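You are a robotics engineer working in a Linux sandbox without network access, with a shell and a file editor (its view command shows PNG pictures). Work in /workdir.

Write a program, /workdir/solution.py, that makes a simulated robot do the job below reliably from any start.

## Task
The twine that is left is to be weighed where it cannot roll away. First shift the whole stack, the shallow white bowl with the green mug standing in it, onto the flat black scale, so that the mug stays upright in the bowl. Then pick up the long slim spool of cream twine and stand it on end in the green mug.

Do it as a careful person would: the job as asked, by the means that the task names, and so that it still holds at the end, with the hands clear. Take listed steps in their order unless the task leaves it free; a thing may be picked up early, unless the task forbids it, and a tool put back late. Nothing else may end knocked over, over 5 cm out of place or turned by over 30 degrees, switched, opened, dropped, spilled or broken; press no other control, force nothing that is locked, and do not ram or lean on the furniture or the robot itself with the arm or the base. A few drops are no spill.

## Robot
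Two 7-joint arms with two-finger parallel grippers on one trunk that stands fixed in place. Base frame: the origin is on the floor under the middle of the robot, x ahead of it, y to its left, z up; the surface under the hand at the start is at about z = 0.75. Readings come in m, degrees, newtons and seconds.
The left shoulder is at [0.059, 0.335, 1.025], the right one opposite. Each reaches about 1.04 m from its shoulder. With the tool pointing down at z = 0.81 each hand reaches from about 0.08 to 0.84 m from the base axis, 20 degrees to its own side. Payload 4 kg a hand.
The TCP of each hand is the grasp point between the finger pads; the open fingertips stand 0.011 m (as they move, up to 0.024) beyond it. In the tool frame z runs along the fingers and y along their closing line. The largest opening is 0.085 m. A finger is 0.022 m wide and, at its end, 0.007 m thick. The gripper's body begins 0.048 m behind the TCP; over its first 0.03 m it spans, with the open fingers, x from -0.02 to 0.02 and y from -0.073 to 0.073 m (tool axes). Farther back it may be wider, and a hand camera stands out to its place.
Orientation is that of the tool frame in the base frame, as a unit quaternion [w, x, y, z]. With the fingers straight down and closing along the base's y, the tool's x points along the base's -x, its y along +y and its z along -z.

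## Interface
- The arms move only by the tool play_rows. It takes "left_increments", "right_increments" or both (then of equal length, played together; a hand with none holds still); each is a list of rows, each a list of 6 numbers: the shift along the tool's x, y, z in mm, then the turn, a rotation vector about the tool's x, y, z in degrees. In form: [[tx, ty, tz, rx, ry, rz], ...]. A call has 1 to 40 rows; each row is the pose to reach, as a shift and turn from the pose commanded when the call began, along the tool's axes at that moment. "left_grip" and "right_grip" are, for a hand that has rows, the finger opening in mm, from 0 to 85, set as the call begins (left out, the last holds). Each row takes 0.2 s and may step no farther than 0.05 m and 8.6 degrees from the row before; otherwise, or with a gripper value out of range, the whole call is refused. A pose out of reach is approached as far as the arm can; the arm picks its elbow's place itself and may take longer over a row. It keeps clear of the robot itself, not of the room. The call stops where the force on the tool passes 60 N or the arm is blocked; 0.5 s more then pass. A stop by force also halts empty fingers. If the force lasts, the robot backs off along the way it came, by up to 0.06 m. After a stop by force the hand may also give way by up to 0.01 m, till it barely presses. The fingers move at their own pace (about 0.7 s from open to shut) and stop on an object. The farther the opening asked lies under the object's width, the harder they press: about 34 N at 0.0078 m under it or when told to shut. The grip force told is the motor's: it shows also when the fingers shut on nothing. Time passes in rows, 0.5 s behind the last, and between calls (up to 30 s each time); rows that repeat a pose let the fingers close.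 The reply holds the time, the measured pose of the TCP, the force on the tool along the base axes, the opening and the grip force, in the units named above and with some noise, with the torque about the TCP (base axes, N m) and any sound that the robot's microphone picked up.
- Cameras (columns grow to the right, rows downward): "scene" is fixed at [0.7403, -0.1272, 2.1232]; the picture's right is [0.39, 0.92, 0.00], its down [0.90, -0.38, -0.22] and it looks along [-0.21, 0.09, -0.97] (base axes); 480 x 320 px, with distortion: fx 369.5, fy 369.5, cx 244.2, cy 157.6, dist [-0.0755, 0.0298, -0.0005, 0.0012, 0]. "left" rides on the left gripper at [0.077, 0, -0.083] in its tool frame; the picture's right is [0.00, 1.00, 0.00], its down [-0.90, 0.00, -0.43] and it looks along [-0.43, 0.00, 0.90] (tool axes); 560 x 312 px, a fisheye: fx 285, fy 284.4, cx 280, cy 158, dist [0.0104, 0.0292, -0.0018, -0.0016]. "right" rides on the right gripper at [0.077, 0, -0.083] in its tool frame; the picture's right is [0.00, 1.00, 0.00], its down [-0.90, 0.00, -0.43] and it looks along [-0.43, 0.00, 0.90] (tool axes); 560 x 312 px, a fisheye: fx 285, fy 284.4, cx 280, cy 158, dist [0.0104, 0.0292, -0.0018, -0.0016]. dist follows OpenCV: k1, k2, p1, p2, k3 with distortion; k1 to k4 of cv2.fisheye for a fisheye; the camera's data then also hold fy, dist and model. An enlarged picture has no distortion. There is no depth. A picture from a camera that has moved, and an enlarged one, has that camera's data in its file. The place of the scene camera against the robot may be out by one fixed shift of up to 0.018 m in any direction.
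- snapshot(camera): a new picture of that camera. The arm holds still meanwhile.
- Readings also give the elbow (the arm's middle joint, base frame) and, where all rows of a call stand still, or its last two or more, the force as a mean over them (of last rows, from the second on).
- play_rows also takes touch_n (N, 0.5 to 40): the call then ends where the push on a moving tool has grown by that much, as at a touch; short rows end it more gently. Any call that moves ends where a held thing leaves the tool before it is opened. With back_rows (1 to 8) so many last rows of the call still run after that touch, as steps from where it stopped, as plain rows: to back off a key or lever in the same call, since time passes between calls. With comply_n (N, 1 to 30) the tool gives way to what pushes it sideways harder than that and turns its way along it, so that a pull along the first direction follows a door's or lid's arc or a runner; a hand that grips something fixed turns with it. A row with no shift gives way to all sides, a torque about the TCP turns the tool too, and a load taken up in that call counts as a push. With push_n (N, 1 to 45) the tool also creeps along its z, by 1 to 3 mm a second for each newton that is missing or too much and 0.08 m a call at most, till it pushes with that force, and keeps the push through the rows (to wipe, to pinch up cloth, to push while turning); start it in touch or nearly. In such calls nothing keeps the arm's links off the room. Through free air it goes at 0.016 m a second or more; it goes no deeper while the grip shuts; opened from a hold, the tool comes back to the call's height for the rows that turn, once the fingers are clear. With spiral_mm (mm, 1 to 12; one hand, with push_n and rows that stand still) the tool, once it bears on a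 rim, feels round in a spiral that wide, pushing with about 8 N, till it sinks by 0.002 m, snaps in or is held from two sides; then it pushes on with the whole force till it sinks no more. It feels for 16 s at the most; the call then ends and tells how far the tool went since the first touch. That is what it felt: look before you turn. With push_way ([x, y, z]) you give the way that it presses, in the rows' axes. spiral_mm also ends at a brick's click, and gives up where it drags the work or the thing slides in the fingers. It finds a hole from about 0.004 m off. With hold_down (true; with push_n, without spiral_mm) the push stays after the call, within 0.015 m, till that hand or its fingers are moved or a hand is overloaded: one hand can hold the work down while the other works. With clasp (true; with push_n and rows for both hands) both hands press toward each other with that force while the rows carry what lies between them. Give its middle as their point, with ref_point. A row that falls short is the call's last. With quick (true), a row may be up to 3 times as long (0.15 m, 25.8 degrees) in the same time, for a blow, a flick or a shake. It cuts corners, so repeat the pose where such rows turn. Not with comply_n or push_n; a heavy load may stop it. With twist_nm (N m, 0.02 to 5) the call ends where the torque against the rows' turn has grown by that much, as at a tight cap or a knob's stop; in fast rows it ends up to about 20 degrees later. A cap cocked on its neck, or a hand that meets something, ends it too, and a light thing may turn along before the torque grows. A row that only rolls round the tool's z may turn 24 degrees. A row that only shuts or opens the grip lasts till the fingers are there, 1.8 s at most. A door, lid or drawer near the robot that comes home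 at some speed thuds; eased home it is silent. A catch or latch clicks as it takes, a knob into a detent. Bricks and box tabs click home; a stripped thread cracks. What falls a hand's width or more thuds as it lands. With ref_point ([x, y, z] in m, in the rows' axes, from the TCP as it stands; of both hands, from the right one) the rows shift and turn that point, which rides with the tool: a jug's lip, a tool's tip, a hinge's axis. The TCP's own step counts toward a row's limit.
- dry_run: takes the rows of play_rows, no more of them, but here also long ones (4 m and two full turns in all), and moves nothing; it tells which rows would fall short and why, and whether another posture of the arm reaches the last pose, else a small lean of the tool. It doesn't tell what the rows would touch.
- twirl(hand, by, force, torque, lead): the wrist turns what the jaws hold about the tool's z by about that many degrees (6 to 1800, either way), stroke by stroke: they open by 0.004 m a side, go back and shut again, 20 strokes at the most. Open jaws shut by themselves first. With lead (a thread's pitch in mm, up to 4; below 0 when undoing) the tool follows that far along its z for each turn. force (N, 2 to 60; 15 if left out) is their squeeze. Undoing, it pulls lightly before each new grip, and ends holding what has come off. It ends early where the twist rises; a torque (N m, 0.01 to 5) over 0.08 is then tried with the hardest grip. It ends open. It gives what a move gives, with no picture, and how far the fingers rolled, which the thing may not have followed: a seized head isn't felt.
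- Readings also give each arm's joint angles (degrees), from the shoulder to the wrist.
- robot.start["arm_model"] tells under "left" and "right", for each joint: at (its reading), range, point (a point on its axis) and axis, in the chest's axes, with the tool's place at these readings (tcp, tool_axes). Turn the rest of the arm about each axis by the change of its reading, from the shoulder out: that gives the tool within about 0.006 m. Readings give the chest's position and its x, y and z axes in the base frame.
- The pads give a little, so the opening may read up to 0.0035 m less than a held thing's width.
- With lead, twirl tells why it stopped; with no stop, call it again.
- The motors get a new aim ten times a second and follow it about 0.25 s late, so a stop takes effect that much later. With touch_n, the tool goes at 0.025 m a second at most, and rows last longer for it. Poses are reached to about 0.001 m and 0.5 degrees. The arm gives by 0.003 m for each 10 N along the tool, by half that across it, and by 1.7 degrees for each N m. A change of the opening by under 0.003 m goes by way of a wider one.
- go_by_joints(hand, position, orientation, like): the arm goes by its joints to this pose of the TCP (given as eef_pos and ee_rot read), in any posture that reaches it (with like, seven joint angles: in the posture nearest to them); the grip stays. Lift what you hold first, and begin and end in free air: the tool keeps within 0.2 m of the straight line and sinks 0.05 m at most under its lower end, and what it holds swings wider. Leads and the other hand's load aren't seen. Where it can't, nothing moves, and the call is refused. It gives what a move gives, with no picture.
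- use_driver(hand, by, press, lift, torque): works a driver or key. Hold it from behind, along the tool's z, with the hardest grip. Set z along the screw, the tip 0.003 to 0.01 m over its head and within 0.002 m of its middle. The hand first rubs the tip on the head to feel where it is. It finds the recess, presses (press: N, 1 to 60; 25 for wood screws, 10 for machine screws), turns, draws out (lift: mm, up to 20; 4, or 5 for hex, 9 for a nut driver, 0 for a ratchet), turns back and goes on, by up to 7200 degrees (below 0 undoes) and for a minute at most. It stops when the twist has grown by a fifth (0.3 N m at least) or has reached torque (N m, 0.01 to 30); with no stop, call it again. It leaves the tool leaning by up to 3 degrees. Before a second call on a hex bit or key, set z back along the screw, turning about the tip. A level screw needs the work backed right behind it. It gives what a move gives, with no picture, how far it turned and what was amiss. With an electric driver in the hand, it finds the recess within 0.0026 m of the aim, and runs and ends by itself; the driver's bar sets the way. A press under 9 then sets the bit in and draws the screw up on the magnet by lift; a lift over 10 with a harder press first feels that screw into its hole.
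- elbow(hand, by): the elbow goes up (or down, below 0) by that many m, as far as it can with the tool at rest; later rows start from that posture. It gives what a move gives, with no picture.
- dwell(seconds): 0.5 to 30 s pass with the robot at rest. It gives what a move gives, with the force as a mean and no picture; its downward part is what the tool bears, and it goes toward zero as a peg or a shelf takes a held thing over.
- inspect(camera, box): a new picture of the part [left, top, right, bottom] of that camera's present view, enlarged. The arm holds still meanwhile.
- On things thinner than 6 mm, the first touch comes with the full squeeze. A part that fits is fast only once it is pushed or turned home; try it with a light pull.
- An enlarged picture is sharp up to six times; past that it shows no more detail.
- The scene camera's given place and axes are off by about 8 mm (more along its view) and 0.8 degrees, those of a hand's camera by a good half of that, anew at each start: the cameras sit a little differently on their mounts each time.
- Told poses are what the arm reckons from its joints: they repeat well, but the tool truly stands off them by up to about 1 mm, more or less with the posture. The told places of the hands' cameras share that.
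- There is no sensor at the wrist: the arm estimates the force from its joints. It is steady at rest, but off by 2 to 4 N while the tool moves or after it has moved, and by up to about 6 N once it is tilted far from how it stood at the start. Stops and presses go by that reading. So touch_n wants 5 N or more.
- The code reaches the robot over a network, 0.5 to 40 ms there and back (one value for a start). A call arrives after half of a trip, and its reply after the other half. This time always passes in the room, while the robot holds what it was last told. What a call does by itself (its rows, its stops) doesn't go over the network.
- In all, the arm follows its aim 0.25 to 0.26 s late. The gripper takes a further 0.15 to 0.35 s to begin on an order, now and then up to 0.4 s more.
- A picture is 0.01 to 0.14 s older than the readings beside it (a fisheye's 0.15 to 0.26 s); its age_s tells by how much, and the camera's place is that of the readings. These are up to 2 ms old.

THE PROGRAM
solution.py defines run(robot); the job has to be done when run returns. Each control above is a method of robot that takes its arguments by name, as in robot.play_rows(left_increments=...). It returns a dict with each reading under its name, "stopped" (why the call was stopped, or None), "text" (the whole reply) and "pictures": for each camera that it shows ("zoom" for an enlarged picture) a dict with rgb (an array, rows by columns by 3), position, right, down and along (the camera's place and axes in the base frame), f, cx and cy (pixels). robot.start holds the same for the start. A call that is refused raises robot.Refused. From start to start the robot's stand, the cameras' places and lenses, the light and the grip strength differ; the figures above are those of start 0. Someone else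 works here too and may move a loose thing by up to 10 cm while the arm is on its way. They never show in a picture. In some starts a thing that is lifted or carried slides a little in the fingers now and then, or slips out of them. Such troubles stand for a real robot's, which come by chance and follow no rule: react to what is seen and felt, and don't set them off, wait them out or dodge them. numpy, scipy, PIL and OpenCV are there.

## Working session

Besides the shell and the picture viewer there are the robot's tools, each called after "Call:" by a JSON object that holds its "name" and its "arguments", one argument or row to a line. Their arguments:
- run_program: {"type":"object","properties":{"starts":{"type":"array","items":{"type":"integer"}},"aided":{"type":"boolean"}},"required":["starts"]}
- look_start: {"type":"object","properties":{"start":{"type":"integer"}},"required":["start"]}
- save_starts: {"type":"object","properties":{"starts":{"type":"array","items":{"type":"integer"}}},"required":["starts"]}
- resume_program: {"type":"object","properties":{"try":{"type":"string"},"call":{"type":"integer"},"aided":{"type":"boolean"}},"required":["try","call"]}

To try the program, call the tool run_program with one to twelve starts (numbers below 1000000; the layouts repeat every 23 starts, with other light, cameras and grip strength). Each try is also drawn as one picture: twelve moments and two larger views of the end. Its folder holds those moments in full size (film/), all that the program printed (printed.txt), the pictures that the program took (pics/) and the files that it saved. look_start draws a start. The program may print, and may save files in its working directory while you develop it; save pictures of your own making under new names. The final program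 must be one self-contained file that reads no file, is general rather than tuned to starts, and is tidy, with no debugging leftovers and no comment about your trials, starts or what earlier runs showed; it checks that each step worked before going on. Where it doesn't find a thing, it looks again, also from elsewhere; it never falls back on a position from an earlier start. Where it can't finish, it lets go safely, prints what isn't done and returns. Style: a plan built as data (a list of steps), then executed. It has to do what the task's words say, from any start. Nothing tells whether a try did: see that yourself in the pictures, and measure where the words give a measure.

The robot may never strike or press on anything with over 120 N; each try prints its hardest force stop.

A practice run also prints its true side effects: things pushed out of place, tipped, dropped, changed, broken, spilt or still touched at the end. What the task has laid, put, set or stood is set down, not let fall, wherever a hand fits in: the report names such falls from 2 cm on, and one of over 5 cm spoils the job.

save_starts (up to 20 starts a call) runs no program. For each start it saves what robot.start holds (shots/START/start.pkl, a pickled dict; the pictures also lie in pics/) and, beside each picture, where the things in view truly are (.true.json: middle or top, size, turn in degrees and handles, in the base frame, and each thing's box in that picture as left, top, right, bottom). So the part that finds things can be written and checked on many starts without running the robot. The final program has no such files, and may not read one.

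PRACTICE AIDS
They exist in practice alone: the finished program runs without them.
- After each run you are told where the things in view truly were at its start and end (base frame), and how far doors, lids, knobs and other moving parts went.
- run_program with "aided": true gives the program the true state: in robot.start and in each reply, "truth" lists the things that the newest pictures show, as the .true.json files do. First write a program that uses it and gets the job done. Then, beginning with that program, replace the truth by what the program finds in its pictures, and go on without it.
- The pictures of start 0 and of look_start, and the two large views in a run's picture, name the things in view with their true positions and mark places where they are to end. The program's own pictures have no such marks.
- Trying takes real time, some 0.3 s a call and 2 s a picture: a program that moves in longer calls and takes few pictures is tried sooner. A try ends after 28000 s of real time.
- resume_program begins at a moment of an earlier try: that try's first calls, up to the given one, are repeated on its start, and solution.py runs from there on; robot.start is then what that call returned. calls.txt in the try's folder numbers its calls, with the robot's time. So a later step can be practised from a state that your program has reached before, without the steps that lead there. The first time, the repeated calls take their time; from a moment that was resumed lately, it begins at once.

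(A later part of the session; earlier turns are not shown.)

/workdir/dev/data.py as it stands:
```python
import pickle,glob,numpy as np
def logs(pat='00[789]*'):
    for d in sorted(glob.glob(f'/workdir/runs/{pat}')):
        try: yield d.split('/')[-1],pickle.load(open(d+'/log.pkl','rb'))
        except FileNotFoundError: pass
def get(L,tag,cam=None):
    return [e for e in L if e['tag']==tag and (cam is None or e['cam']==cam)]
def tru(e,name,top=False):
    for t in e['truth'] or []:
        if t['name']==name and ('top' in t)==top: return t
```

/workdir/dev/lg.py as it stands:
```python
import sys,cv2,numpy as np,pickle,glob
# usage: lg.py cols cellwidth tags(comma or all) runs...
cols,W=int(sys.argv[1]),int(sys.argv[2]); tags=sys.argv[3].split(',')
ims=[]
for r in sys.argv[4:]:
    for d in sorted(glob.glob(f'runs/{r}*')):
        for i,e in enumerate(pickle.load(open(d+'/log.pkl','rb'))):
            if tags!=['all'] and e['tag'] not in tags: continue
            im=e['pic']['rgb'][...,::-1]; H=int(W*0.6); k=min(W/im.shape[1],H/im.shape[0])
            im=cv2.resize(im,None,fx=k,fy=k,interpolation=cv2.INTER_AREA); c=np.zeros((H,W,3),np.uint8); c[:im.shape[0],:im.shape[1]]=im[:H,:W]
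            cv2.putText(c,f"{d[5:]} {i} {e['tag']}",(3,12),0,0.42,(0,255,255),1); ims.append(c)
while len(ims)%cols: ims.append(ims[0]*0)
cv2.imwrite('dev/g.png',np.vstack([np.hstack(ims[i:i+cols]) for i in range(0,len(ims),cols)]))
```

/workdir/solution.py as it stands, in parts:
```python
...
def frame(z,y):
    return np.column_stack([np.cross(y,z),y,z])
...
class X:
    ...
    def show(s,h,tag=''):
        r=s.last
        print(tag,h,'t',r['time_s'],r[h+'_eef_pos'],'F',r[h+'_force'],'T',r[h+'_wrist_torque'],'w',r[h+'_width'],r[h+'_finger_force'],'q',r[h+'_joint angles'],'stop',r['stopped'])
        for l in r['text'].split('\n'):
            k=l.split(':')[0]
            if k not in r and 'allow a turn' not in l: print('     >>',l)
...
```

View /workdir/dev/g.png

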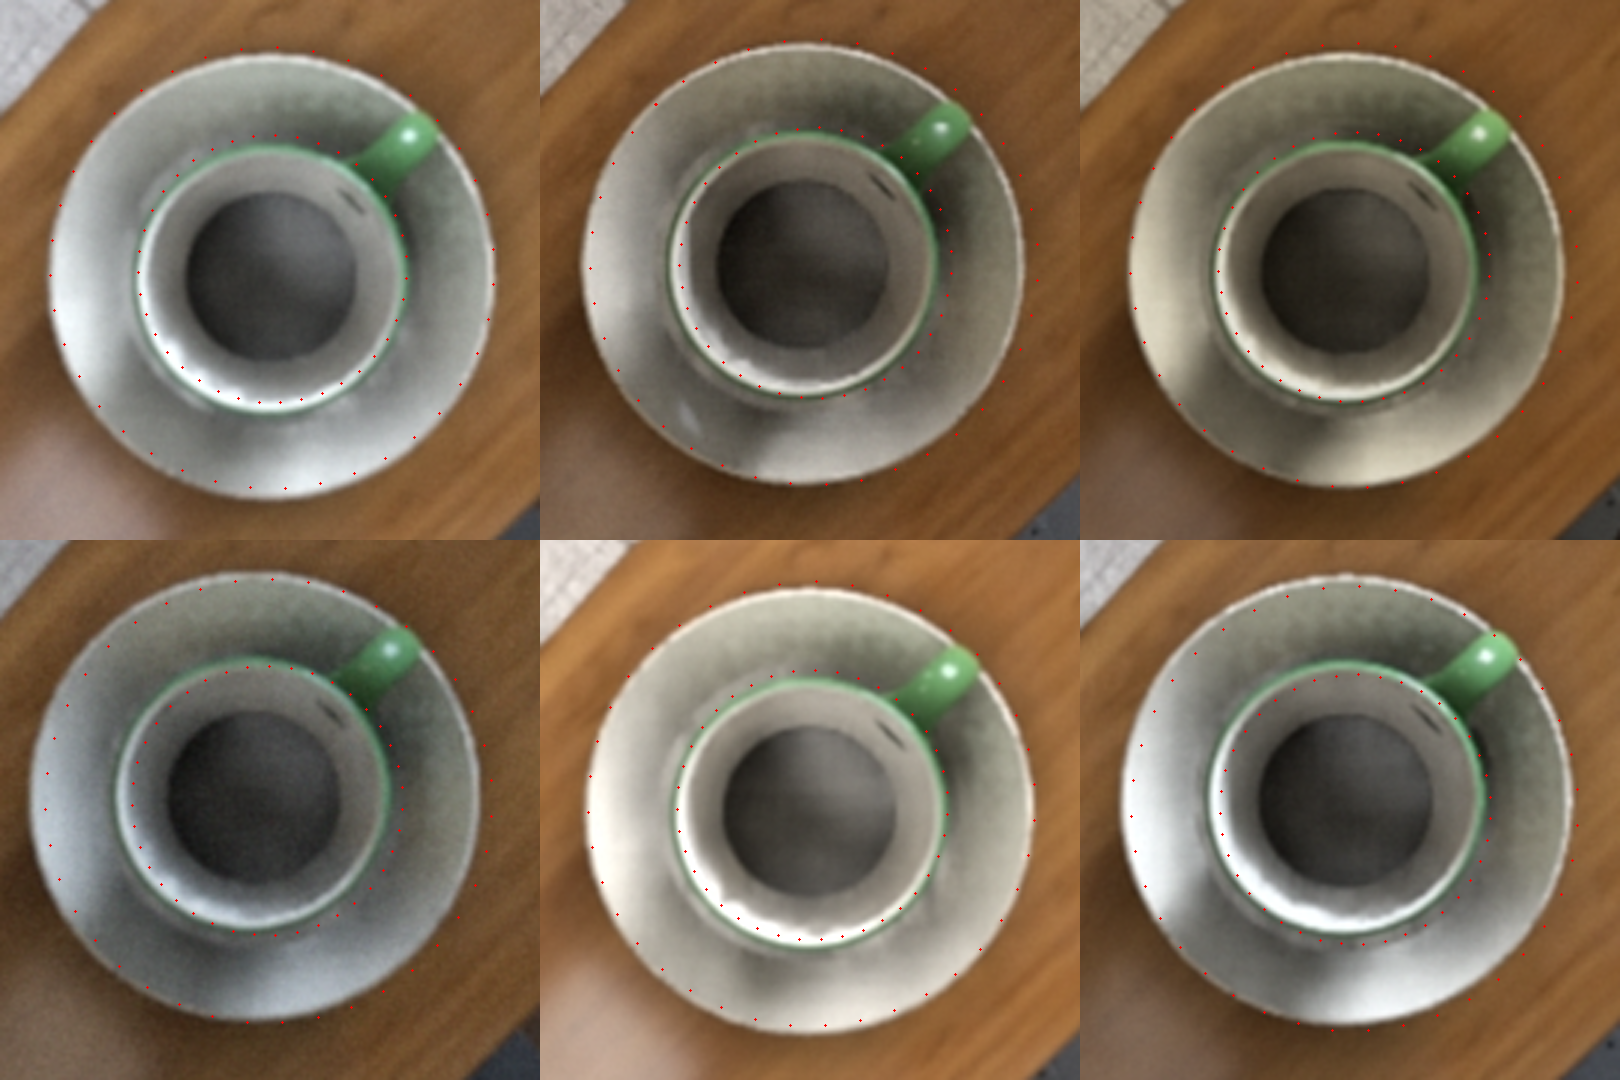

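```bash
cd /workdir; python - <<'E'
import sys; sys.path.insert(0,'/workdir/dev')
from data import *
for n,L in logs('00[78]*'):
    e=get(L,'bowl_held')[0]; print(n,e['state']['left_finger_force'],e['state']['left_width'],[ (t,tru(get(L,t)[0],'bead dish')['tilt']) for t in('bowl_up','bowl_half','bowl_over') if get(L,t) and tru(get(L,t)[0],'bead dish')])
E
python dev/tl.py '008_start[3789]' | cut -c1-200 | head -50; python - <<'E'
import pickle
s=pickle.load(open('/workdir/shots/0/start.pkl','rb'))
print(s['arm_model']); print([k for k in s])
E
```

```text
007_start1 28.2 0.0059 [('bowl_up', 1), ('bowl_half', 1), ('bowl_over', 1)]
008_start10 29.1 0.006 [('bowl_up', 2), ('bowl_half', 1), ('bowl_over', 1)]
008_start11 37.1 0.0059 [('bowl_up', 1), ('bowl_half', 2), ('bowl_over', 2)]
008_start12 39.2 0.006 [('bowl_up', 1), ('bowl_half', 1), ('bowl_over', 1)]
008_start13 34.2 0.006 [('bowl_up', 1), ('bowl_half', 1), ('bowl_over', 1)]
008_start2 32.4 0.0059 [('bowl_up', 1), ('bowl_half', 1), ('bowl_over', 1)]
008_start3 34.9 0.006 [('bowl_up', 9), ('bowl_half', 9), ('bowl_over', 0)]
008_start4 41.2 0.0059 [('bowl_up', 1), ('bowl_half', 1), ('bowl_over', 1)]
008_start5 34.2 0.006 [('bowl_up', 1), ('bowl_half', 1), ('bowl_over', 1)]
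008_start6 41.9 0.0059 [('bowl_up', 1), ('bowl_half', 1), ('bowl_over', 1)]
008_start7 40.3 0.006 [('bowl_up', 10), ('bowl_half', 8), ('bowl_over', 2)]
008_start8 36.6 0.0059 [('bowl_up', 1), ('bowl_half', 1), ('bowl_over', 1)]
008_start9 34.5 0.0059 [('bowl_up', 2), ('bowl_half', 2), ('bowl_over', 2)]
== runs/008_start3
   over 19.5 w 0.0852 0.0 | mug-bowl [  0. -18.  35.]
   bowl_held 35.9 w 0.006 34.9 | bead dish inhand [ 0. 60. 59.] yaw -90.0 tilt 0
   bowl_up 38.8 w 0.0077 35.9 | mug-bowl [  0. -40.  29.]; bead dish inhand [-0. 52. 76.] yaw -90.0 tilt 9
   bowl_over 50.9 w 0.006 35.0 | mug-bowl [  0. -35.  36.]; bead dish inhand [-0. 59. 70.] yaw -90.0 tilt 0
   spool_held 86.1 w 0.0396 36.0 | twine spool inhand [32.  1. 43.] yaw -123.0 tilt 90
== runs/008_start7
   over 17.9 w 0.0853 0.1 | mug-bowl [  0. -18.  35.]
   bowl_held 34.1 w 0.006 40.3 | bead dish inhand [ 0. 59. 59.] yaw -90.0 tilt 0
   bowl_up 37.0 w 0.008 40.9 | mug-bowl [ -3. -41.  29.]; bead dish inhand [ 1. 51. 74.] yaw -89.0 tilt 10
   bowl_over 49.0 w 0.0065 40.1 | mug-bowl [ -3. -35.  34.]; bead dish inhand [ 1. 58. 68.] yaw -90.0 tilt 2
   spool_held 84.0 w 0.04 41.1 | twine spool inhand [29.  1. 45.] yaw 59.0 tilt 90
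   spool_up 86.4 w 0.0393 41.3 | twine spool inhand [32.  1. 44.] yaw -119.0 tilt 90
== runs/008_start8
   over 18.2 w 0.0851 0.0 | mug-bowl [  0. -18.  35.]
   bowl_held 34.4 w 0.0059 36.6 | bead dish inhand [-0. 60. 60.] yaw -90.0 tilt 0
   bowl_over 48.5 w 0.0063 36.2 | bead dish inhand [-0. 59. 66.] yaw -89.0 tilt 1
   spool_held 83.4 w 0.0392 36.5 | twine spool inhand [31.  1. 43.] yaw -123.0 tilt 90
== runs/008_start9
   over 20.6 w 0.0851 0.1 | mug-bowl [  0. -18.  35.]
   bowl_held 36.6 w 0.0059 34.5 | bead dish inhand [-1. 60. 60.] yaw -90.0 tilt 0
   bowl_up 38.8 w 0.0064 34.2 | bead dish inhand [-2. 58. 64.] yaw -92.0 tilt 2
   spool_held 82.4 w 0.0396 34.8 | twine spool inhand [32.  2. 44.] yaw -123.0 tilt 90
{'left': {'at': [-8.52, 11.51, -36.34, 80.27, 6.82, 90.41, 152.78], 'range': [[-175.0, 175.0], [-126.0, 126.0], [-175.0, 175.0], [2.0, 145.0], [-175.0, 175.0], [-117.0, 117.0], [-175.0, 175.0]], 'point': [[0.06, 0.33, -0.1284], [0.0592, 0.3353, 0.0], [0.0998, 0.3478, 0.2062], [0.1384, 0.3484, 0.4131], [0.3208, 0.2475, 0.4153], [0.4149, 0.1989, 0.4161], [0.4149, 0.1988, 0.2486]], 'axis': [[0.0, 0.0, -1.0], [-0.1482, 0.989, 0.0], [0.1973, 0.0296, 0.9799], [0.4549, 0.8827, -0.1182], [0.8893, -0.4573, 0.0072], [0.4573, 0.8893, 0.0005], [0.0003, 0.0004, -1.0]], 'slides': [False, False, False, False, False, False, False], 'tcp': [0.415, 0.1988, 0.1066], 'tool_axes': [[-1.0, -0.0002, -0.0003], [-0.0002, 1.0, 0.0004], [0.0003, 0.0004, -1.0]]}, 'right': {'at': [-16.45, 18.01, -52.56, 87.83, 14.5, 81.19, 143.02], 'range': [[-175.0, 175.0], [-126.0, 126.0], [-175.0, 175.0], [2.0, 145.0], [-175.0, 175.0], [-117.0, 117.0], [-175.0, 175.0]], 'point': [[0.06, -0.33, -0.1284], [0.0585, -0.3352, 0.0], [0.1191, -0.3597, 0.2001], [0.1779, -0.373, 0.4017], [0.3391, -0.2442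, 0.3716], [0.4227, -0.1811, 0.3555], [0.423, -0.1811, 0.1881]], 'axis': [[0.0, 0.0, 1.0], [0.2832, 0.9591, 0.0], [-0.2966, 0.0876, -0.951], [-0.5519, 0.7969, 0.2455], [-0.79, -0.594, 0.1518], [-0.6012, 0.7991, -0.0021], [-0.0023, 0.0008, 1.0]], 'slides': [False, False, False, False, False, False, False], 'tcp': [0.4233, -0.1812, 0.046], 'tool_axes': [[-1.0, 0.0005, -0.0023], [0.0005, 1.0, -0.0008], [0.0023, -0.0008, -1.0]]}}
['stopped', 'text', 'time_s', 'left_eef_pos', 'left_ee_rot', 'left_force', 'left_wrist_torque', 'left_width', 'left_finger_force', 'left_joint angles', 'left_elbow', 'right_eef_pos', 'right_ee_rot', 'right_force', 'right_wrist_torque', 'right_width', 'right_finger_force', 'right_joint angles', 'right_elbow', 'chest position', 'chest axes', 'pictures', 'arm_model']
```

```bash
cd /workdir; python dev/tl.py '009*' | cut -c1-170; python - <<'E'
import sys; sys.path.insert(0,'/workdir/dev')
from data import *
for n,L in logs('009*'):
    print(n)
    for e in L:
        if e['tag'].startswith('bowl_') and e['cam']=='right':
            s=e['state'];t=tru(e,'bead dish'); print('  ',e['tag'],s['left_width'],s['right_width'],s['left_force'],s['right_force'],t and (t['centre'],t['yaw'],t['tilt']))
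E
python dev/lg.py 4 400 bowl_pre,bowl_near,bowl_held,bowl_half,bowl_over,bowl_left 009_start3
```

```text
== runs/009_start11
   park 9.8 w 0.0853 0.1 | mug-bowl [  0. -18.  35.]
   bowl_held 35.9 w 0.0049 36.1 | bead dish inhand [-3. 60. 59.] yaw -92.0 tilt 0
   bowl_half 42.2 w 0.0049 35.8 | mug-bowl [ -3. -18.  36.]; bead dish inhand [-6. 58. 61.] yaw -103.0 tilt 2
   bowl_over 47.1 w 0.0049 36.3 | mug-bowl [ -6. -17.  36.]
   spool_held 82.0 w 0.0389 38.0 | twine spool inhand [31.  1. 43.] yaw -124.0 tilt 90
== runs/009_start3
   over 18.9 w 0.0852 0.0 | mug-bowl [  0. -18.  35.]
   bowl_held 36.3 w 0.0048 33.7 | bead dish inhand [-4. 59. 59.] yaw -93.0 tilt 0
   bowl_half 42.6 w 0.0048 34.0 | mug-bowl [ -3. -18.  36.]
   bowl_over 47.6 w 0.0048 34.1 | mug-bowl [ -6. -17.  36.]
   spool_held 83.5 w 0.0405 35.7 | twine spool inhand [29.  1. 46.] yaw 59.0 tilt 90
   above 108.7 w 0.0396 35.7 | twine spool inhand [32.  1. 45.] yaw 114.0 tilt 179
== runs/009_start7
   park 8.9 w 0.0853 0.0 | mug-bowl [  0. -18.  35.]
   bowl_held 35.1 w 0.0047 39.3 | bead dish inhand [-5. 59. 60.] yaw -93.0 tilt 0
   bowl_half 41.5 w 0.004 37.8 | mug-bowl [ -4. -18.  36.]
   bowl_over 46.5 w 0.004 37.8 | mug-bowl [ -7. -16.  36.]
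   spool_held 82.2 w 0.0393 40.9 | twine spool inhand [30.  1. 44.] yaw -123.0 tilt 90
== runs/009_start8
   park 9.1 w 0.0851 0.1 | mug-bowl [  0. -18.  35.]
   bowl_held 35.3 w 0.0046 33.9 | bead dish inhand [-0. 59. 59.] yaw -94.0 tilt 0
   bowl_half 41.7 w 0.0038 33.2 | mug-bowl [ -5. -16.  35.]; bead dish inhand [ 3. 61. 61.] yaw -103.0 tilt 1
   bowl_over 46.8 w 0.0038 33.2 | mug-bowl [ -8. -15.  36.]
   spool_held 82.4 w 0.0395 36.7 | twine spool inhand [28.  1. 44.] yaw -124.0 tilt 90
009_start11
   bowl_pre 0.0853 0.0853 [0.9, 0.9, -0.2] [-1.9, 0.4, 0.5] ([0.42, -0.15, 0.767], -90.0, 0)
   bowl_near 0.0259 0.0265 [0.7, 0.3, 1.0] [-0.1, 0.7, 0.6] ([0.42, -0.15, 0.767], -90.0, 0)
   bowl_held 0.0049 0.0051 [2.9, 1.8, 0.3] [-2.0, -1.6, 0.1] ([0.421, -0.15, 0.767], -92.0, 0)
   bowl_up 0.0049 0.0051 [1.7, 1.9, -2.6] [-2.9, -0.9, -1.4] ([0.421, -0.149, 0.793], -92.0, 0)
   bowl_half 0.0049 0.0041 [1.1, 4.0, -4.5] [-2.4, -3.9, 0.2] ([0.417, -0.018, 0.792], -103.0, 2)
   bowl_over 0.0049 0.0041 [1.8, 3.9, -3.5] [-2.4, -4.0, -0.8] ([0.417, 0.181, 0.791], -113.0, 2)
   bowl_down 0.0049 0.0041 [0.7, 2.3, -1.8] [-1.6, -1.3, 0.4] ([0.418, 0.182, 0.787], -113.0, 2)
   bowl_left 0.0259 0.0259 [-0.1, 1.6, 0.5] [0.2, 0.4, 1.0] ([0.417, 0.181, 0.785], -113.0, 0)
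009_start3
   bowl_pre 0.0852 0.0852 [0.1, -0.2, -0.6] [0.4, -0.5, -1.1] ([0.42, -0.1, 0.767], -90.0, 0)
   bowl_near 0.026 0.0264 [0.4, 1.1, 1.3] [2.0, -1.3, -1.3] ([0.42, -0.1, 0.767], -90.0, 0)
   bowl_held 0.0048 0.0048 [2.3, 2.4, 0.6] [-1.4, -2.4, -1.7] ([0.419, -0.1, 0.767], -93.0, 0)
   bowl_up 0.0048 0.0048 [3.3, 3.0, -3.9] [-2.4, -3.0, -7.2] ([0.419, -0.1, 0.794], -93.0, 0)
   bowl_half 0.0048 0.0048 [2.7, 2.6, -2.2] [-0.8, -4.3, -4.8] ([0.42, 0.032, 0.794], -101.0, 0)
   bowl_over 0.0048 0.0048 [3.3, 2.3, -2.0] [-1.0, -4.1, -3.4] ([0.421, 0.23, 0.795], -111.0, 1)
   bowl_down 0.0041 0.0044 [1.2, 0.8, 0.6] [2.5, -1.0, -1.1] ([0.423, 0.23, 0.785], -113.0, 0)
   bowl_left 0.026 0.026 [-0.2, 0.4, 0.7] [1.0, 0.1, -2.3] ([0.423, 0.23, 0.785], -113.0, 0)
009_start7
   bowl_pre 0.0853 0.0853 [2.2, 1.3, 0.6] [0.1, 0.0, -1.2] ([0.42, -0.2, 0.767], -90.0, 0)
   bowl_near 0.026 0.0255 [1.5, -1.8, 0.3] [0.5, 0.7, -0.6] ([0.42, -0.2, 0.767], -90.0, 0)
   bowl_held 0.0047 0.0045 [6.1, 1.4, 0.7] [-3.8, -0.4, -0.7] ([0.419, -0.202, 0.767], -93.0, 0)
   bowl_up 0.0047 0.0045 [6.7, 0.3, -1.8] [-4.4, -0.8, -4.4] ([0.419, -0.201, 0.794], -93.0, 0)
   bowl_half 0.004 0.004 [5.8, 0.6, -3.4] [-4.1, -1.4, -2.7] ([0.419, -0.069, 0.793], -103.0, 0)
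   bowl_over 0.004 0.004 [2.9, 0.6, -2.1] [-2.3, -3.2, -4.4] ([0.421, 0.129, 0.793], -113.0, 0)
   bowl_down 0.004 0.004 [5.2, 0.9, 0.1] [-1.5, -0.7, -1.6] ([0.421, 0.129, 0.785], -113.0, 0)
   bowl_left 0.026 0.026 [2.2, -1.4, -0.2] [-0.8, 0.6, -1.6] ([0.421, 0.129, 0.785], -113.0, 0)
009_start8
   bowl_pre 0.0851 0.0851 [-0.7, 1.1, -1.6] [-1.1, -0.4, 0.5] ([0.42, -0.15, 0.767], -90.0, 0)
   bowl_near 0.0262 0.0259 [-0.7, -0.3, -0.3] [0.2, -0.7, 1.5] ([0.42, -0.15, 0.767], -90.0, 0)
   bowl_held 0.0046 0.0049 [2.9, 2.5, -1.3] [-2.7, -1.9, 0.5] ([0.423, -0.148, 0.767], -94.0, 0)
   bowl_up 0.0038 0.0049 [0.8, 3.0, -4.4] [-3.0, -1.6, -1.6] ([0.423, -0.147, 0.794], -94.0, 1)
   bowl_half 0.0038 0.0049 [-1.0, 4.1, -0.3] [0.0, -5.6, -3.8] ([0.426, -0.017, 0.795], -103.0, 1)
   bowl_over 0.0038 0.0038 [-1.1, 3.0, 0.3] [2.3, -6.4, -3.2] ([0.424, 0.18, 0.794], -115.0, 1)
   bowl_down 0.0038 0.0038 [-0.9, 3.4, -2.4] [1.3, -3.3, -4.6] ([0.424, 0.18, 0.786], -115.0, 1)
   bowl_left 0.0259 0.0259 [-1.1, -0.8, -0.6] [-1.0, 0.9, -0.5] ([0.424, 0.181, 0.785], -115.0, 0)
```

View /workdir/dev/g.png

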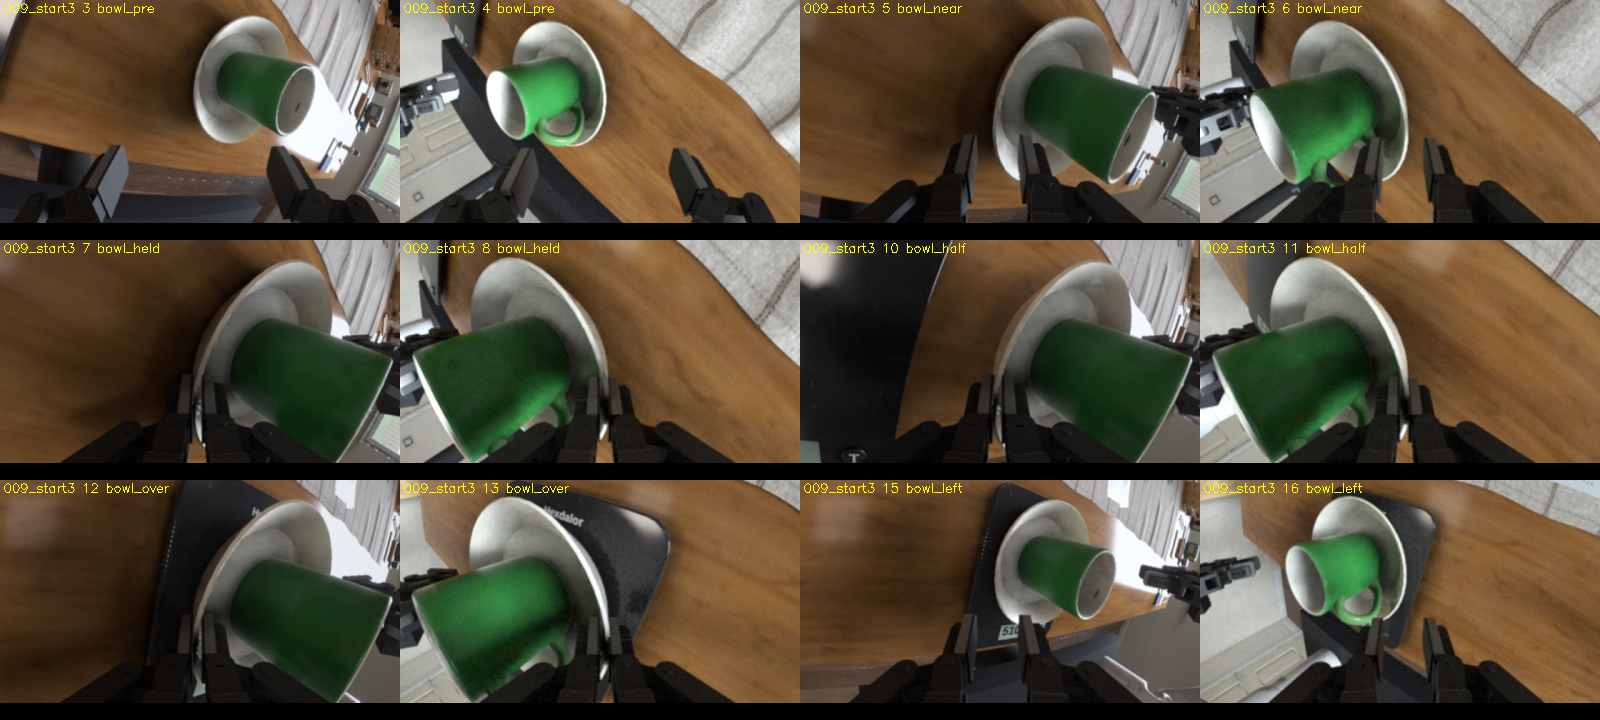

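```bash
cd /workdir && cat > src/a_head.py <<'E'
"""Shift the bowl and mug onto the scale, then stand the spool of twine in the mug.

Two hands carry the bowl by its rim, so that it stays level. One hand stands the spool
in the mug while the other watches from the side. Everything is found with the hand
cameras. Lengths are in metres and angles in degrees, in the robot's base frame.
"""
import itertools
from collections import namedtuple

import cv2
import numpy as np
from scipy.spatial.transform import Rotation

UP = np.array([0.0, 0.0, 1.0])
HANDS = ("left", "right")
TABLE_Z = 0.75

# Sizes of the things. The mug's heights count from the foot of the bowl it stands in.
BOWL_RADIUS, BOWL_HEIGHT, BOWL_FLARE = 0.083, 0.033, 33.0
MUG_RADIUS, MUG_BORE, MUG_TOP, MUG_FLOOR = 0.039, 0.036, 0.100, 0.012
SCALE_LENGTH, SCALE_WIDTH, SCALE_HEIGHT = 0.22, 0.17, 0.018
PAN_FROM_MIDDLE, DISPLAY_FROM_MIDDLE = 0.018, 0.086
SPOOL_LENGTH, SPOOL_RADIUS = 0.151, 0.019

# A hand's camera: its place in the tool frame and how far it leans toward the fingers.
CAMERA_PLACE, CAMERA_LEAN = np.array([0.077, 0.0, -0.083]), 25.5

Pose = namedtuple("Pose", "place axes")


# ---------------------------------------------------------------- geometry

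def heading(degrees):
    """The level unit vector (or vectors) at that angle from the base's x."""
    angle = np.radians(degrees)
    return np.stack([np.cos(angle), np.sin(angle), np.zeros_like(angle)], -1)


def bearing(vector):
    return float(np.degrees(np.arctan2(vector[1], vector[0])))


def wrap(degrees):
    return (degrees + 180.0) % 360.0 - 180.0


def unit(vector):
    return vector / np.linalg.norm(vector, axis=-1, keepdims=True)


def level_gap(a, b):
    return float(np.hypot(a[0] - b[0], a[1] - b[1]))


def at_height(place, z):
    return np.array([place[0], place[1], z])


def turn(rotation_vector):
    return Rotation.from_rotvec(rotation_vector, degrees=True).as_matrix()


def turn_vector(matrix):
    return Rotation.from_matrix(matrix).as_rotvec(degrees=True)

E
cat > src/b_see.py <<'E'

# ---------------------------------------------------------------- seeing

class View:
    """A hand camera's picture, corrected for how the camera really sits on its mount."""

    def __init__(self, picture, tool_axes=np.eye(3), mount=np.zeros(6)):
        self.rgb = np.asarray(picture["rgb"], np.float32)
        self.tool_axes, self.mount = tool_axes, np.array(mount)
        self.place = np.array(picture["position"]) + tool_axes @ mount[:3]
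        told = np.array([picture["right"], picture["down"], picture["along"]]).T
        self.axes = turn(tool_axes @ mount[3:]) @ told
        self.focal = picture["f"], picture.get("fy", picture["f"])
        self.middle = picture["cx"], picture["cy"]
        self.fisheye = picture["dist"] if picture.get("model") == "fisheye" else None

    def project(self, points):
        """The columns and rows at which these points show."""
        local = (points - self.place).astype(np.float32) @ self.axes.astype(np.float32)
        x, y, z = local[..., 0], local[..., 1], local[..., 2]
        if self.fisheye is None:
            gain = 1 / np.maximum(z, 1e-3)
        else:
            off_axis = np.hypot(x, y) + 1e-9
            angle = np.arctan2(off_axis, z)
            gain = angle * np.polyval([*self.fisheye[::-1], 1], angle ** 2) / off_axis
        return (np.float32(x * gain * self.focal[0] + self.middle[0]),
                np.float32(y * gain * self.focal[1] + self.middle[1]))

    def sample(self, image, points):
        """The image's values at a 2-D array of points; NaN outside the picture."""
        return cv2.remap(image, *self.project(points), cv2.INTER_LINEAR, borderValue=[np.nan] * 4)

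    def pixels_per_metre(self, place):
        return self.focal[0] / np.linalg.norm(place - self.place)

    def colours(self):
        return cv2.split(cv2.GaussianBlur(self.rgb, (0, 0), 0.8))

    def whiteness(self):
        return np.log(np.minimum.reduce(self.colours()) + 15)

    def greenness(self):
        red, green, blue = self.colours()
        return (green - np.maximum(red, blue)) / (green + 15)

    def blackness(self):
        """High on dark grey, and still above wood where the light glares on it."""
        red, _, blue = self.colours()
        return np.log(blue + 15) - 2 * np.log(red + 15)


def grid_search(score, start, spans, steps, rounds):
    """The best parameters on a grid about the start, refined round by round, and their score.

    score takes rows of parameters and how coarse the grid still is (1 at first).
    """
    best, spans, steps = (np.array(v, float) for v in (start, spans, steps))
    for coarseness in 0.5 ** np.arange(rounds):
        counts = np.round(spans / steps).astype(int)
        ticks = [np.arange(-n, n + 1) for n in counts]
        grid = np.stack(np.meshgrid(*ticks, indexing="ij"), -1).reshape(-1, len(best))
        trials = best + grid * steps
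        scores = np.concatenate([score(trials[i:i + 2000], coarseness)
                                 for i in range(0, len(trials), 2000)])
        best = trials[np.argmax(scores)]
        spans, steps = np.minimum(spans, steps * 1.5), steps / 2
    return best, float(scores.max())


def edge_score(view, image, points, outward, gap, contrast):
    """For each row of outline points, the share along which the image falls off outward."""
    fall = view.sample(image, points - gap * outward) - view.sample(image, points + gap * outward)
    return np.nan_to_num(np.tanh(fall / contrast)).mean(1)


Ring = namedtuple("Ring", "centre radius score")


def find_ring(view, image, contrast, near, radius, span):
    """The level ring of about that radius, at the height of near, that edges a bright disc."""
    def score(trials, coarseness):
        outward = heading(np.linspace(0, 360, 32 if coarseness == 1 else 120, endpoint=False))
        centres = np.column_stack([trials[:, :2], np.full(len(trials), near[2])])
        points = centres[:, None] + trials[:, 2, None, None] * outward
        gap = max(step * coarseness, 1.2 / view.pixels_per_metre(near))
        return edge_score(view, image, points, outward, gap, contrast)

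    step = min(radius / 14, span / 3)
    (x, y, _), _ = grid_search(score, [*near[:2], radius], [span, span, 0], [step] * 3, 2)
    (x, y, radius), best = grid_search(lambda trials, c: score(trials, c / 2), [x, y, radius],
                                       [step, step, step / 2], [step / 2, step / 2, step / 4], 4)
    return Ring(np.array([x, y, near[2]]), radius, best)


def find_bowl_rim(view, foot, span):
    return find_ring(view, view.whiteness(), 0.5, foot + UP * BOWL_HEIGHT, BOWL_RADIUS, span)


def find_mug_rim(view, foot, span):
    """The mug's mouth shows as a white disc in a green ring."""
    return find_ring(view, -view.greenness(), 0.12, foot + UP * MUG_TOP, MUG_BORE, span)


def find_handle(view, mug):
    """The bearing of the mug's handle, seen from above."""
    angles = np.arange(0.0, 360.0, 2.0)
    radii = MUG_RADIUS + np.linspace(0.014, 0.030, 6)
    points = mug - UP * 0.015 + heading(angles)[:, None] * radii[:, None]
    green = np.clip(np.nan_to_num(view.sample(view.greenness(), points)).mean(1), 0, None)
    return bearing(green ** 4 @ heading(angles))


Scale = namedtuple("Scale", "centre bearing score")


def scale_outline(count):
    """Points and outward normals along the scale's straight edges, in its own axes."""
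    run = np.linspace(-0.85, 0.85, count)[:, None]
    half = np.array([SCALE_LENGTH, SCALE_WIDTH]) / 2
    normals = np.array([[1, 0], [0, 1], [-1, 0], [0, -1]])
    points = np.concatenate([(normal + run * normal[::-1]) * half for normal in normals])
    return points, np.repeat(normals, count, 0)


def find_scale(views, near, span, direction=0.0, swing=90.0):
    """The dark rectangle of the scale's size that these views show best."""
    images = [view.blackness() for view in views]

    def score(trials, coarseness):
        flat, normals = scale_outline(8 if coarseness == 1 else 24)
        axes = np.stack([heading(trials[:, 2]), heading(trials[:, 2] + 90)], 1)
        centres = np.column_stack([trials[:, :2], np.full(len(trials), TABLE_Z + SCALE_HEIGHT)])
        points, gap = centres[:, None] + flat @ axes, max(0.012 * coarseness, 0.003)
        return np.mean([edge_score(view, image, points, normals @ axes, gap, 0.5)
                        for view, image in zip(views, images)], 0)

    (x, y, direction), best = grid_search(score, [*near[:2], direction], [span, span, swing],
                                          [0.012, 0.012, 7.5], 5)
    return Scale(np.array([x, y, TABLE_Z + SCALE_HEIGHT]), direction, best)


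def facing_pan(view, scale):
    """The same scale, its bearing pointing from the greenish display toward the pan."""
    along, across = heading(scale.bearing), heading(scale.bearing + 90)
    patch = (np.linspace(-0.006, 0.006, 5)[:, None, None] * along
             + np.linspace(-0.025, 0.025, 15)[:, None] * across)
    greenness = view.greenness()
    ahead, behind = (np.nanmean(view.sample(greenness, scale.centre + patch + along * reach))
                     for reach in (DISPLAY_FROM_MIDDLE, -DISPLAY_FROM_MIDDLE))
    return scale._replace(bearing=wrap(scale.bearing + 180 * (ahead > behind)))


def winding_field(view, place):
    """How strongly and which way the picture is ribbed at the size of twine (doubled angles)."""
    size = view.pixels_per_metre(place)
    grey = np.log(view.rgb.mean(2) + 15)
    fine = cv2.GaussianBlur(grey, (0, 0), max(0.0005 * size, 0.8))
    dx, dy = (cv2.Scharr(fine, cv2.CV_32F, *order) * (size / 32000) for order in ((1, 0), (0, 1)))
    power = dx * dx + dy * dy
    weight = 1 / (power + 0.03 ** 2)
    red, green, blue = cv2.split(cv2.GaussianBlur(view.rgb, (0, 0), 0.002 * size))
    tint = np.maximum(np.abs(red - green) * 2, np.abs(green - blue)) / (green + 15)
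    cream = np.clip((0.6 - tint) / 0.2, 0, 1)
    field = np.dstack([(dx * dx - dy * dy) * weight * cream, 2 * dx * dy * weight * cream])
    return cv2.GaussianBlur(field, (0, 0), 0.002 * size)


def winding_score(view, field, centres, axes, first=-0.5, last=0.5):
    """How much more ribbed a spool at each place is than what lies round it.

    Only the part from first to last counts (in spool lengths from its middle).
    """
    across = unit(np.cross(axes, centres - view.place))
    tips = [np.stack(view.project(centres + axes * reach), -1) for reach in (-0.02, 0.02)]
    du, dv = unit(tips[1] - tips[0] + 1e-6).T
    doubled = np.stack([du * du - dv * dv, 2 * du * dv], -1)

    def ribbing(lengthwise, sideways):
        s, t = (grid.reshape(-1, 1) for grid in np.meshgrid(lengthwise, sideways))
        points = (centres[:, None] + s * SPOOL_LENGTH * axes[:, None]
                  + t * SPOOL_RADIUS * across[:, None])
        return np.einsum("npk,nk->np", np.nan_to_num(view.sample(field, points)), doubled)

    body, width = np.linspace(first + 0.025, last - 0.025, 20), np.linspace(-0.75, 0.75, 4)
    ends = [end * (1 + reach) for end in (first, last) if abs(end) == 0.5 for reach in (0.06, 0.16)]
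    around = np.hstack([ribbing(body, [-1.25, 1.25]), ribbing(ends, width)])
    return ribbing(body, width).mean(1) - np.clip(around, 0, None).mean(1)


Spool = namedtuple("Spool", "centre axis score")


def find_lying_spool(view, near, span):
    """The spool on its side on the table."""
    near = at_height(near, TABLE_Z + SPOOL_RADIUS)
    field = winding_field(view, near)

    def score(trials, _):
        centres = np.column_stack([trials[:, :2], np.full(len(trials), near[2])])
        return winding_score(view, field, centres, heading(trials[:, 2]))

    (x, y, direction), best = grid_search(score, [*near[:2], 0], [span, span, 90],
                                          [0.008, 0.008, 10], 5)
    return Spool(np.array([x, y, near[2]]), heading(direction), best)

E
cat > dev/build.sh <<'E'
#!/bin/bash
# build.sh [extra files]: joins src/*.py (and extras) into solution.py
cd /workdir; cat src/*.py "$@" > solution.py
E
chmod +x dev/build.sh; cat src/a_head.py src/b_see.py > dev/see.py
cat > dev/t1.py <<'E'
import sys,time; sys.path.insert(0,'/workdir/dev')
from data import *; from see import *
np.set_printoptions(precision=1,suppress=True,floatmode='fixed')
for n,L in logs('00[78]*'):
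    out=n[4:].ljust(8); t0=time.time()
    for tag,near,span,z in(('over',[0.45,0,0.75],0.3,0.75),('bowl',None,0.12,0.75),('stack',None,0.12,0.768)):
        e=get(L,tag)[0]; v=View(e['pic']); b=np.array(tru(e,'bead dish')['centre']); m=np.array(tru(e,'mug',True)['top']); b[2]=z
        r=find_bowl_rim(v,np.array(near if near else b+[0.03,0.02,0]),span); g=find_mug_rim(v,at_height(r.centre,z),0.03)
        out+=f" |{(r.centre-b)[:2]*1000} r{r.radius*1000:.1f} s{r.score:.2f} {(g.centre-m)[:2]*1000} r{g.radius*1000:.1f} s{g.score:.2f} h{find_handle(v,g.centre):.0f}"
    print(out,f'{time.time()-t0:.1f}s')
for n,L in logs('00[78]*'):
    out=n[4:].ljust(8); t0=time.time()
    for tag,near,span in(('over',[0.45,0,0.75],0.35),('scale',[0.43,0.2,0.75],0.12),('stack',[0.43,0.2,0.75],0.12)):
        if not get(L,tag): continue
        e=get(L,tag)[0]; v=View(e['pic']); c=np.array(tru(e,'cord scale')['centre'])
        s=find_scale([v],near,span); s=facing_pan(v,s)
        out+=f" |{(s.centre-c)[:2]*1000} b{s.bearing:.1f} s{s.score:.2f}"
    for tag,span in(('far_zoom',0.18),('spool_zoom',0.1),('spool_pre_zoom',0.05)):
        if not get(L,tag): continue
        e=get(L,tag)[0]; v=View(e['pic']); c=np.array(tru(e,'twine spool')['centre'])
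        s=find_lying_spool(v,c+[-0.02,0.01,0],span); a=heading(-34.); d=(s.centre-c)*1000
        out+=f" |{d@a:.1f} {d@np.cross(UP,a):.1f} b{bearing(s.axis):.1f} s{s.score:.2f}"
    print(out,f'{time.time()-t0:.1f}s')
E
python dev/t1.py
```

```text
start1   |[-1.9  1.0] r83.9 s0.86 [-2.3  3.0] r36.4 s0.55 h-90 |[-1.5 -0.4] r82.4 s0.94 [-1.8  0.4] r36.8 s0.63 h-91 |[-0.0 -0.8] r82.3 s0.84 [-0.7 -0.3] r36.8 s0.60 h-91 0.1s
start10  |[-1.9  1.8] r85.2 s0.77 [-2.2  3.5] r37.0 s0.44 h-88 |[-1.9  2.6] r84.3 s0.86 [-2.0  3.4] r37.6 s0.42 h-90 |[-1.9  0.7] r83.6 s0.75 [-2.2  1.1] r37.1 s0.38 h-89 0.1s
start11  |[-0.4  7.0] r83.7 s0.81 [-0.4  5.5] r34.9 s0.54 h-90 |[2.6 3.7] r82.6 s0.89 [2.3 3.5] r36.7 s0.57 h-90 |[0.4 4.8] r82.6 s0.78 [0.0 4.0] r36.7 s0.51 h-89 0.1s
start12  |[-0.4  7.0] r83.0 s0.86 [-0.1  5.2] r34.1 s0.55 h-90 |[1.1 3.7] r81.7 s0.90 [0.8 3.2] r35.8 s0.53 h-91 |[-0.8  3.7] r81.5 s0.79 [-1.1  2.9] r35.7 s0.52 h-90 0.1s
start13  |[6.7 5.5] r85.0 s0.79 [5.5 6.3] r37.2 s0.45 h-87 |[5.5 2.6] r84.5 s0.87 [4.4 3.1] r37.7 s0.54 h-90 |[3.7 4.1] r84.7 s0.78 [3.6 4.6] r37.8 s0.55 h-91 0.1s
start2   |[-3.7  3.6] r84.7 s0.80 [-3.2  4.3] r36.3 s0.43 h-90 |[-1.1  2.6] r83.9 s0.87 [-1.1  2.9] r37.4 s0.55 h-91 |[-2.2  1.5] r83.7 s0.75 [-2.4  1.0] r37.3 s0.51 h-91 0.1s
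start3   |[3.7 1.4] r85.2 s0.84 [3.0 2.4] r37.1 s0.50 h-90 |[ 5.2 -0.0] r84.7 s0.89 [4.4 0.8] r37.8 s0.60 h-91 |[4.4 1.8] r84.9 s0.78 [3.1 1.0] r37.9 s0.57 h-92 0.1s
start4   |[ 0.7 -5.3] r83.7 s0.85 [ 0.1 -3.5] r36.4 s0.52 h-91 |[ 0.7 -8.9] r82.8 s0.91 [ 0.1 -7.9] r37.0 s0.61 h-91 |[ 5.2 -7.4] r82.6 s0.81 [ 3.9 -7.1] r37.0 s0.59 h-92 0.1s
start5   |[-3.0  2.9] r85.6 s0.78 [-3.0  4.8] r37.0 s0.45 h-90 |[-1.5  4.1] r84.3 s0.87 [-1.5  4.9] r37.7 s0.53 h-90 |[-3.3  2.2] r84.3 s0.78 [-3.3  2.9] r37.6 s0.50 h-90 0.1s
start6   |[-5.9 -5.6] r84.3 s0.88 [-5.5 -5.9] r36.0 s0.54 h-91 |[-4.5 -4.1] r83.2 s0.93 [-4.1 -4.1] r37.2 s0.64 h-91 |[-3.3 -5.9] r83.4 s0.82 [-2.9 -5.9] r37.2 s0.63 h-92 0.1s
start7   |[-3.0  1.4] r84.1 s0.83 [-3.1  3.8] r36.6 s0.49 h-89 |[-3.3  1.1] r81.9 s0.90 [-3.2  2.4] r36.3 s0.57 h-90 |[-4.8 -0.4] r82.1 s0.79 [-5.1  1.0] r36.6 s0.56 h-91 0.1s
start8   |[4.4 2.5] r84.3 s0.83 [4.3 3.3] r36.7 s0.48 h-90 |[ 4.4 -1.1] r83.6 s0.90 [ 3.8 -1.1] r37.4 s0.59 h-90 |[3.3 0.7] r83.4 s0.78 [2.7 0.6] r37.3 s0.57 h-90 0.1s
start9   |[6.3 3.3] r85.6 s0.87 [5.8 3.5] r37.4 s0.46 h-89 |[5.5 1.8] r85.4 s0.90 [5.2 2.2] r38.4 s0.60 h-90 |[4.4 4.4] r85.2 s0.83 [3.6 4.6] r38.3 s0.55 h-91 0.1s
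start1   |[ 2.7 -2.5] b-0.5 s0.89 |[-1.5  1.0] b-0.9 s0.80 |[-0.0 -0.5] b-0.5 s0.70 |-4.4 -0.6 b-34.4 s0.36 |-1.5 -0.4 b-33.8 s0.43 |-14.2 6.7 b-32.5 s0.29 0.6s
start10  |[-2.5 -1.0] b0.0 s0.88 |[-3.0  3.3] b0.0 s0.83 |[-1.5  1.0] b0.5 s0.71 |-44.0 1.7 b-36.2 s0.20 |-5.2 5.0 b-29.4 s0.32 |-9.9 6.6 b-30.6 s0.27 0.6s
start11  |[0.5 0.8] b-0.5 s0.80 |[-0.0  7.3] b0.0 s0.79 |[0.7 5.8] b0.0 s0.72 |-33.6 3.3 b-28.8 s0.25 |-27.4 7.5 b-28.8 s0.33 |-15.7 11.7 b-31.9 s0.27 0.6s
start12  |[-0.2 -2.8] b-0.5 s0.65 |[-2.3  5.3] b0.0 s0.61 |[-0.0  3.8] b-0.5 s0.58 |-15.0 4.4 b-29.4 s0.23 |-27.1 5.3 b-28.1 s0.32 |-25.0 8.5 b-33.1 s0.25 0.7s
start13  |[5.7 5.8] b0.9 s0.89 |[4.5 6.3] b0.5 s0.86 |[5.2 7.0] b0.0 s0.72 |-40.8 8.7 b-35.0 s0.19 |-2.7 6.6 b-32.5 s0.33 |-7.8 9.8 b-30.0 s0.27 0.7s
start2   |[-2.5 -0.8] b-0.9 s0.81 |[-3.0  3.5] b-0.5 s0.86 |[-2.3  2.0] b0.0 s0.72 |-35.9 0.5 b-27.5 s0.21 |-29.4 2.5 b-31.9 s0.33 |-17.2 7.7 b-31.9 s0.26 0.6s
start3   |[ 6.5 -1.3] b-0.9 s0.72 |[3.0 5.3] b-0.5 s0.86 |[5.2 0.0] b-0.5 s0.69 |-28.3 2.6 b-28.1 s0.26 |-17.8 3.1 b-32.5 s0.34 |-5.6 4.7 b-34.4 s0.30 0.6s
start4   |[ 7.3 -9.3] b-0.9 s0.84 |[ 3.7 -5.0] b-0.9 s0.81 |[ 5.2 -6.5] b-0.9 s0.70 |-6.7 -0.9 b-35.0 s0.24 |-22.7 -2.1 b-28.8 s0.33 |-8.3 -3.8 b-35.6 s0.28 0.6s
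start5   |[-2.5  0.0] b-0.5 s0.84 |[-3.8  5.8] b0.0 s0.85 |[-2.3  2.8] b0.0 s0.74 |-35.9 0.5 b-28.1 s0.20 |-29.8 4.0 b-31.3 s0.32 |-19.9 8.9 b-31.3 s0.27 0.6s
start6   |[ -3.2 -10.3] b-1.4 s0.73 |[-4.5 -3.8] b-0.5 s0.87 |[-3.8 -5.3] b-0.5 s0.76 |-29.9 -9.3 b-28.1 s0.30 |-27.0 -5.6 b-31.9 s0.34 |-11.9 -2.0 b-31.3 s0.27 0.6s
start7   |[-3.2 -4.8] b0.0 s0.82 |[-4.5  0.3] b0.5 s0.73 |[-3.8 -0.5] b0.0 s0.66 |-39.9 0.2 b-34.4 s0.21 |-29.0 1.0 b-30.0 s0.32 |-17.1 6.6 b-31.9 s0.27 0.6s
start8   |[ 5.0 -1.5] b-0.5 s0.80 |[3.7 3.5] b-0.5 s0.85 |[3.7 2.0] b0.0 s0.70 |-24.6 5.1 b-30.0 s0.25 |-26.6 3.7 b-27.5 s0.34 |-6.1 7.3 b-30.6 s0.28 0.6s
start9   |[2.7 1.8] b0.0 s0.72 |[3.7 9.0] b0.5 s0.86 |[5.2 5.3] b0.9 s0.69 |-8.2 11.3 b-30.0 s0.29 |-1.1 7.1 b-32.5 s0.37 |-7.4 8.3 b-33.1 s0.31 0.6s
```

```bash
cd /workdir && cat > dev/t2.py <<'E'
import sys,time; sys.path.insert(0,'/workdir/dev')
from data import *; from see import *
rows=[]
for n,L in logs('008_start*'):
    if n[9:] not in sys.argv[1].split(','): continue
    ims=[]
    for tag,span in(('far_zoom',0.18),('spool_zoom',0.1)):
        e=get(L,tag)[0]; v=View(e['pic']); c=np.array(tru(e,'twine spool')['centre'])
        s=find_lying_spool(v,c,span); f=winding_field(v,c)
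        im=e['pic']['rgb'][...,::-1].copy()
        g=np.clip(128-f[...,0]*200,0,255).astype(np.uint8); g=cv2.applyColorMap(g,cv2.COLORMAP_JET)
        for (cc,a),col in(((c,heading(-34.)),(0,255,0)),((s.centre,s.axis),(0,0,255))):
            b=unit(np.cross(a,cc-v.place)); P=np.array([cc+a*i*.0755+b*j*.019 for i,j in((1,1),(1,-1),(-1,-1),(-1,1))])
            for I in(im,g): cv2.polylines(I,[np.round(np.stack(v.project(P),-1)).astype(np.int32)],True,col if I is im else(0,0,0),1)
        ims+=[im[60:,90:490],g[60:,90:490]]
    rows.append(np.hstack(ims))
cv2.imwrite('dev/g.png',np.vstack(rows))
E
python dev/t2.py 10,2
```

```text
(no output)
```

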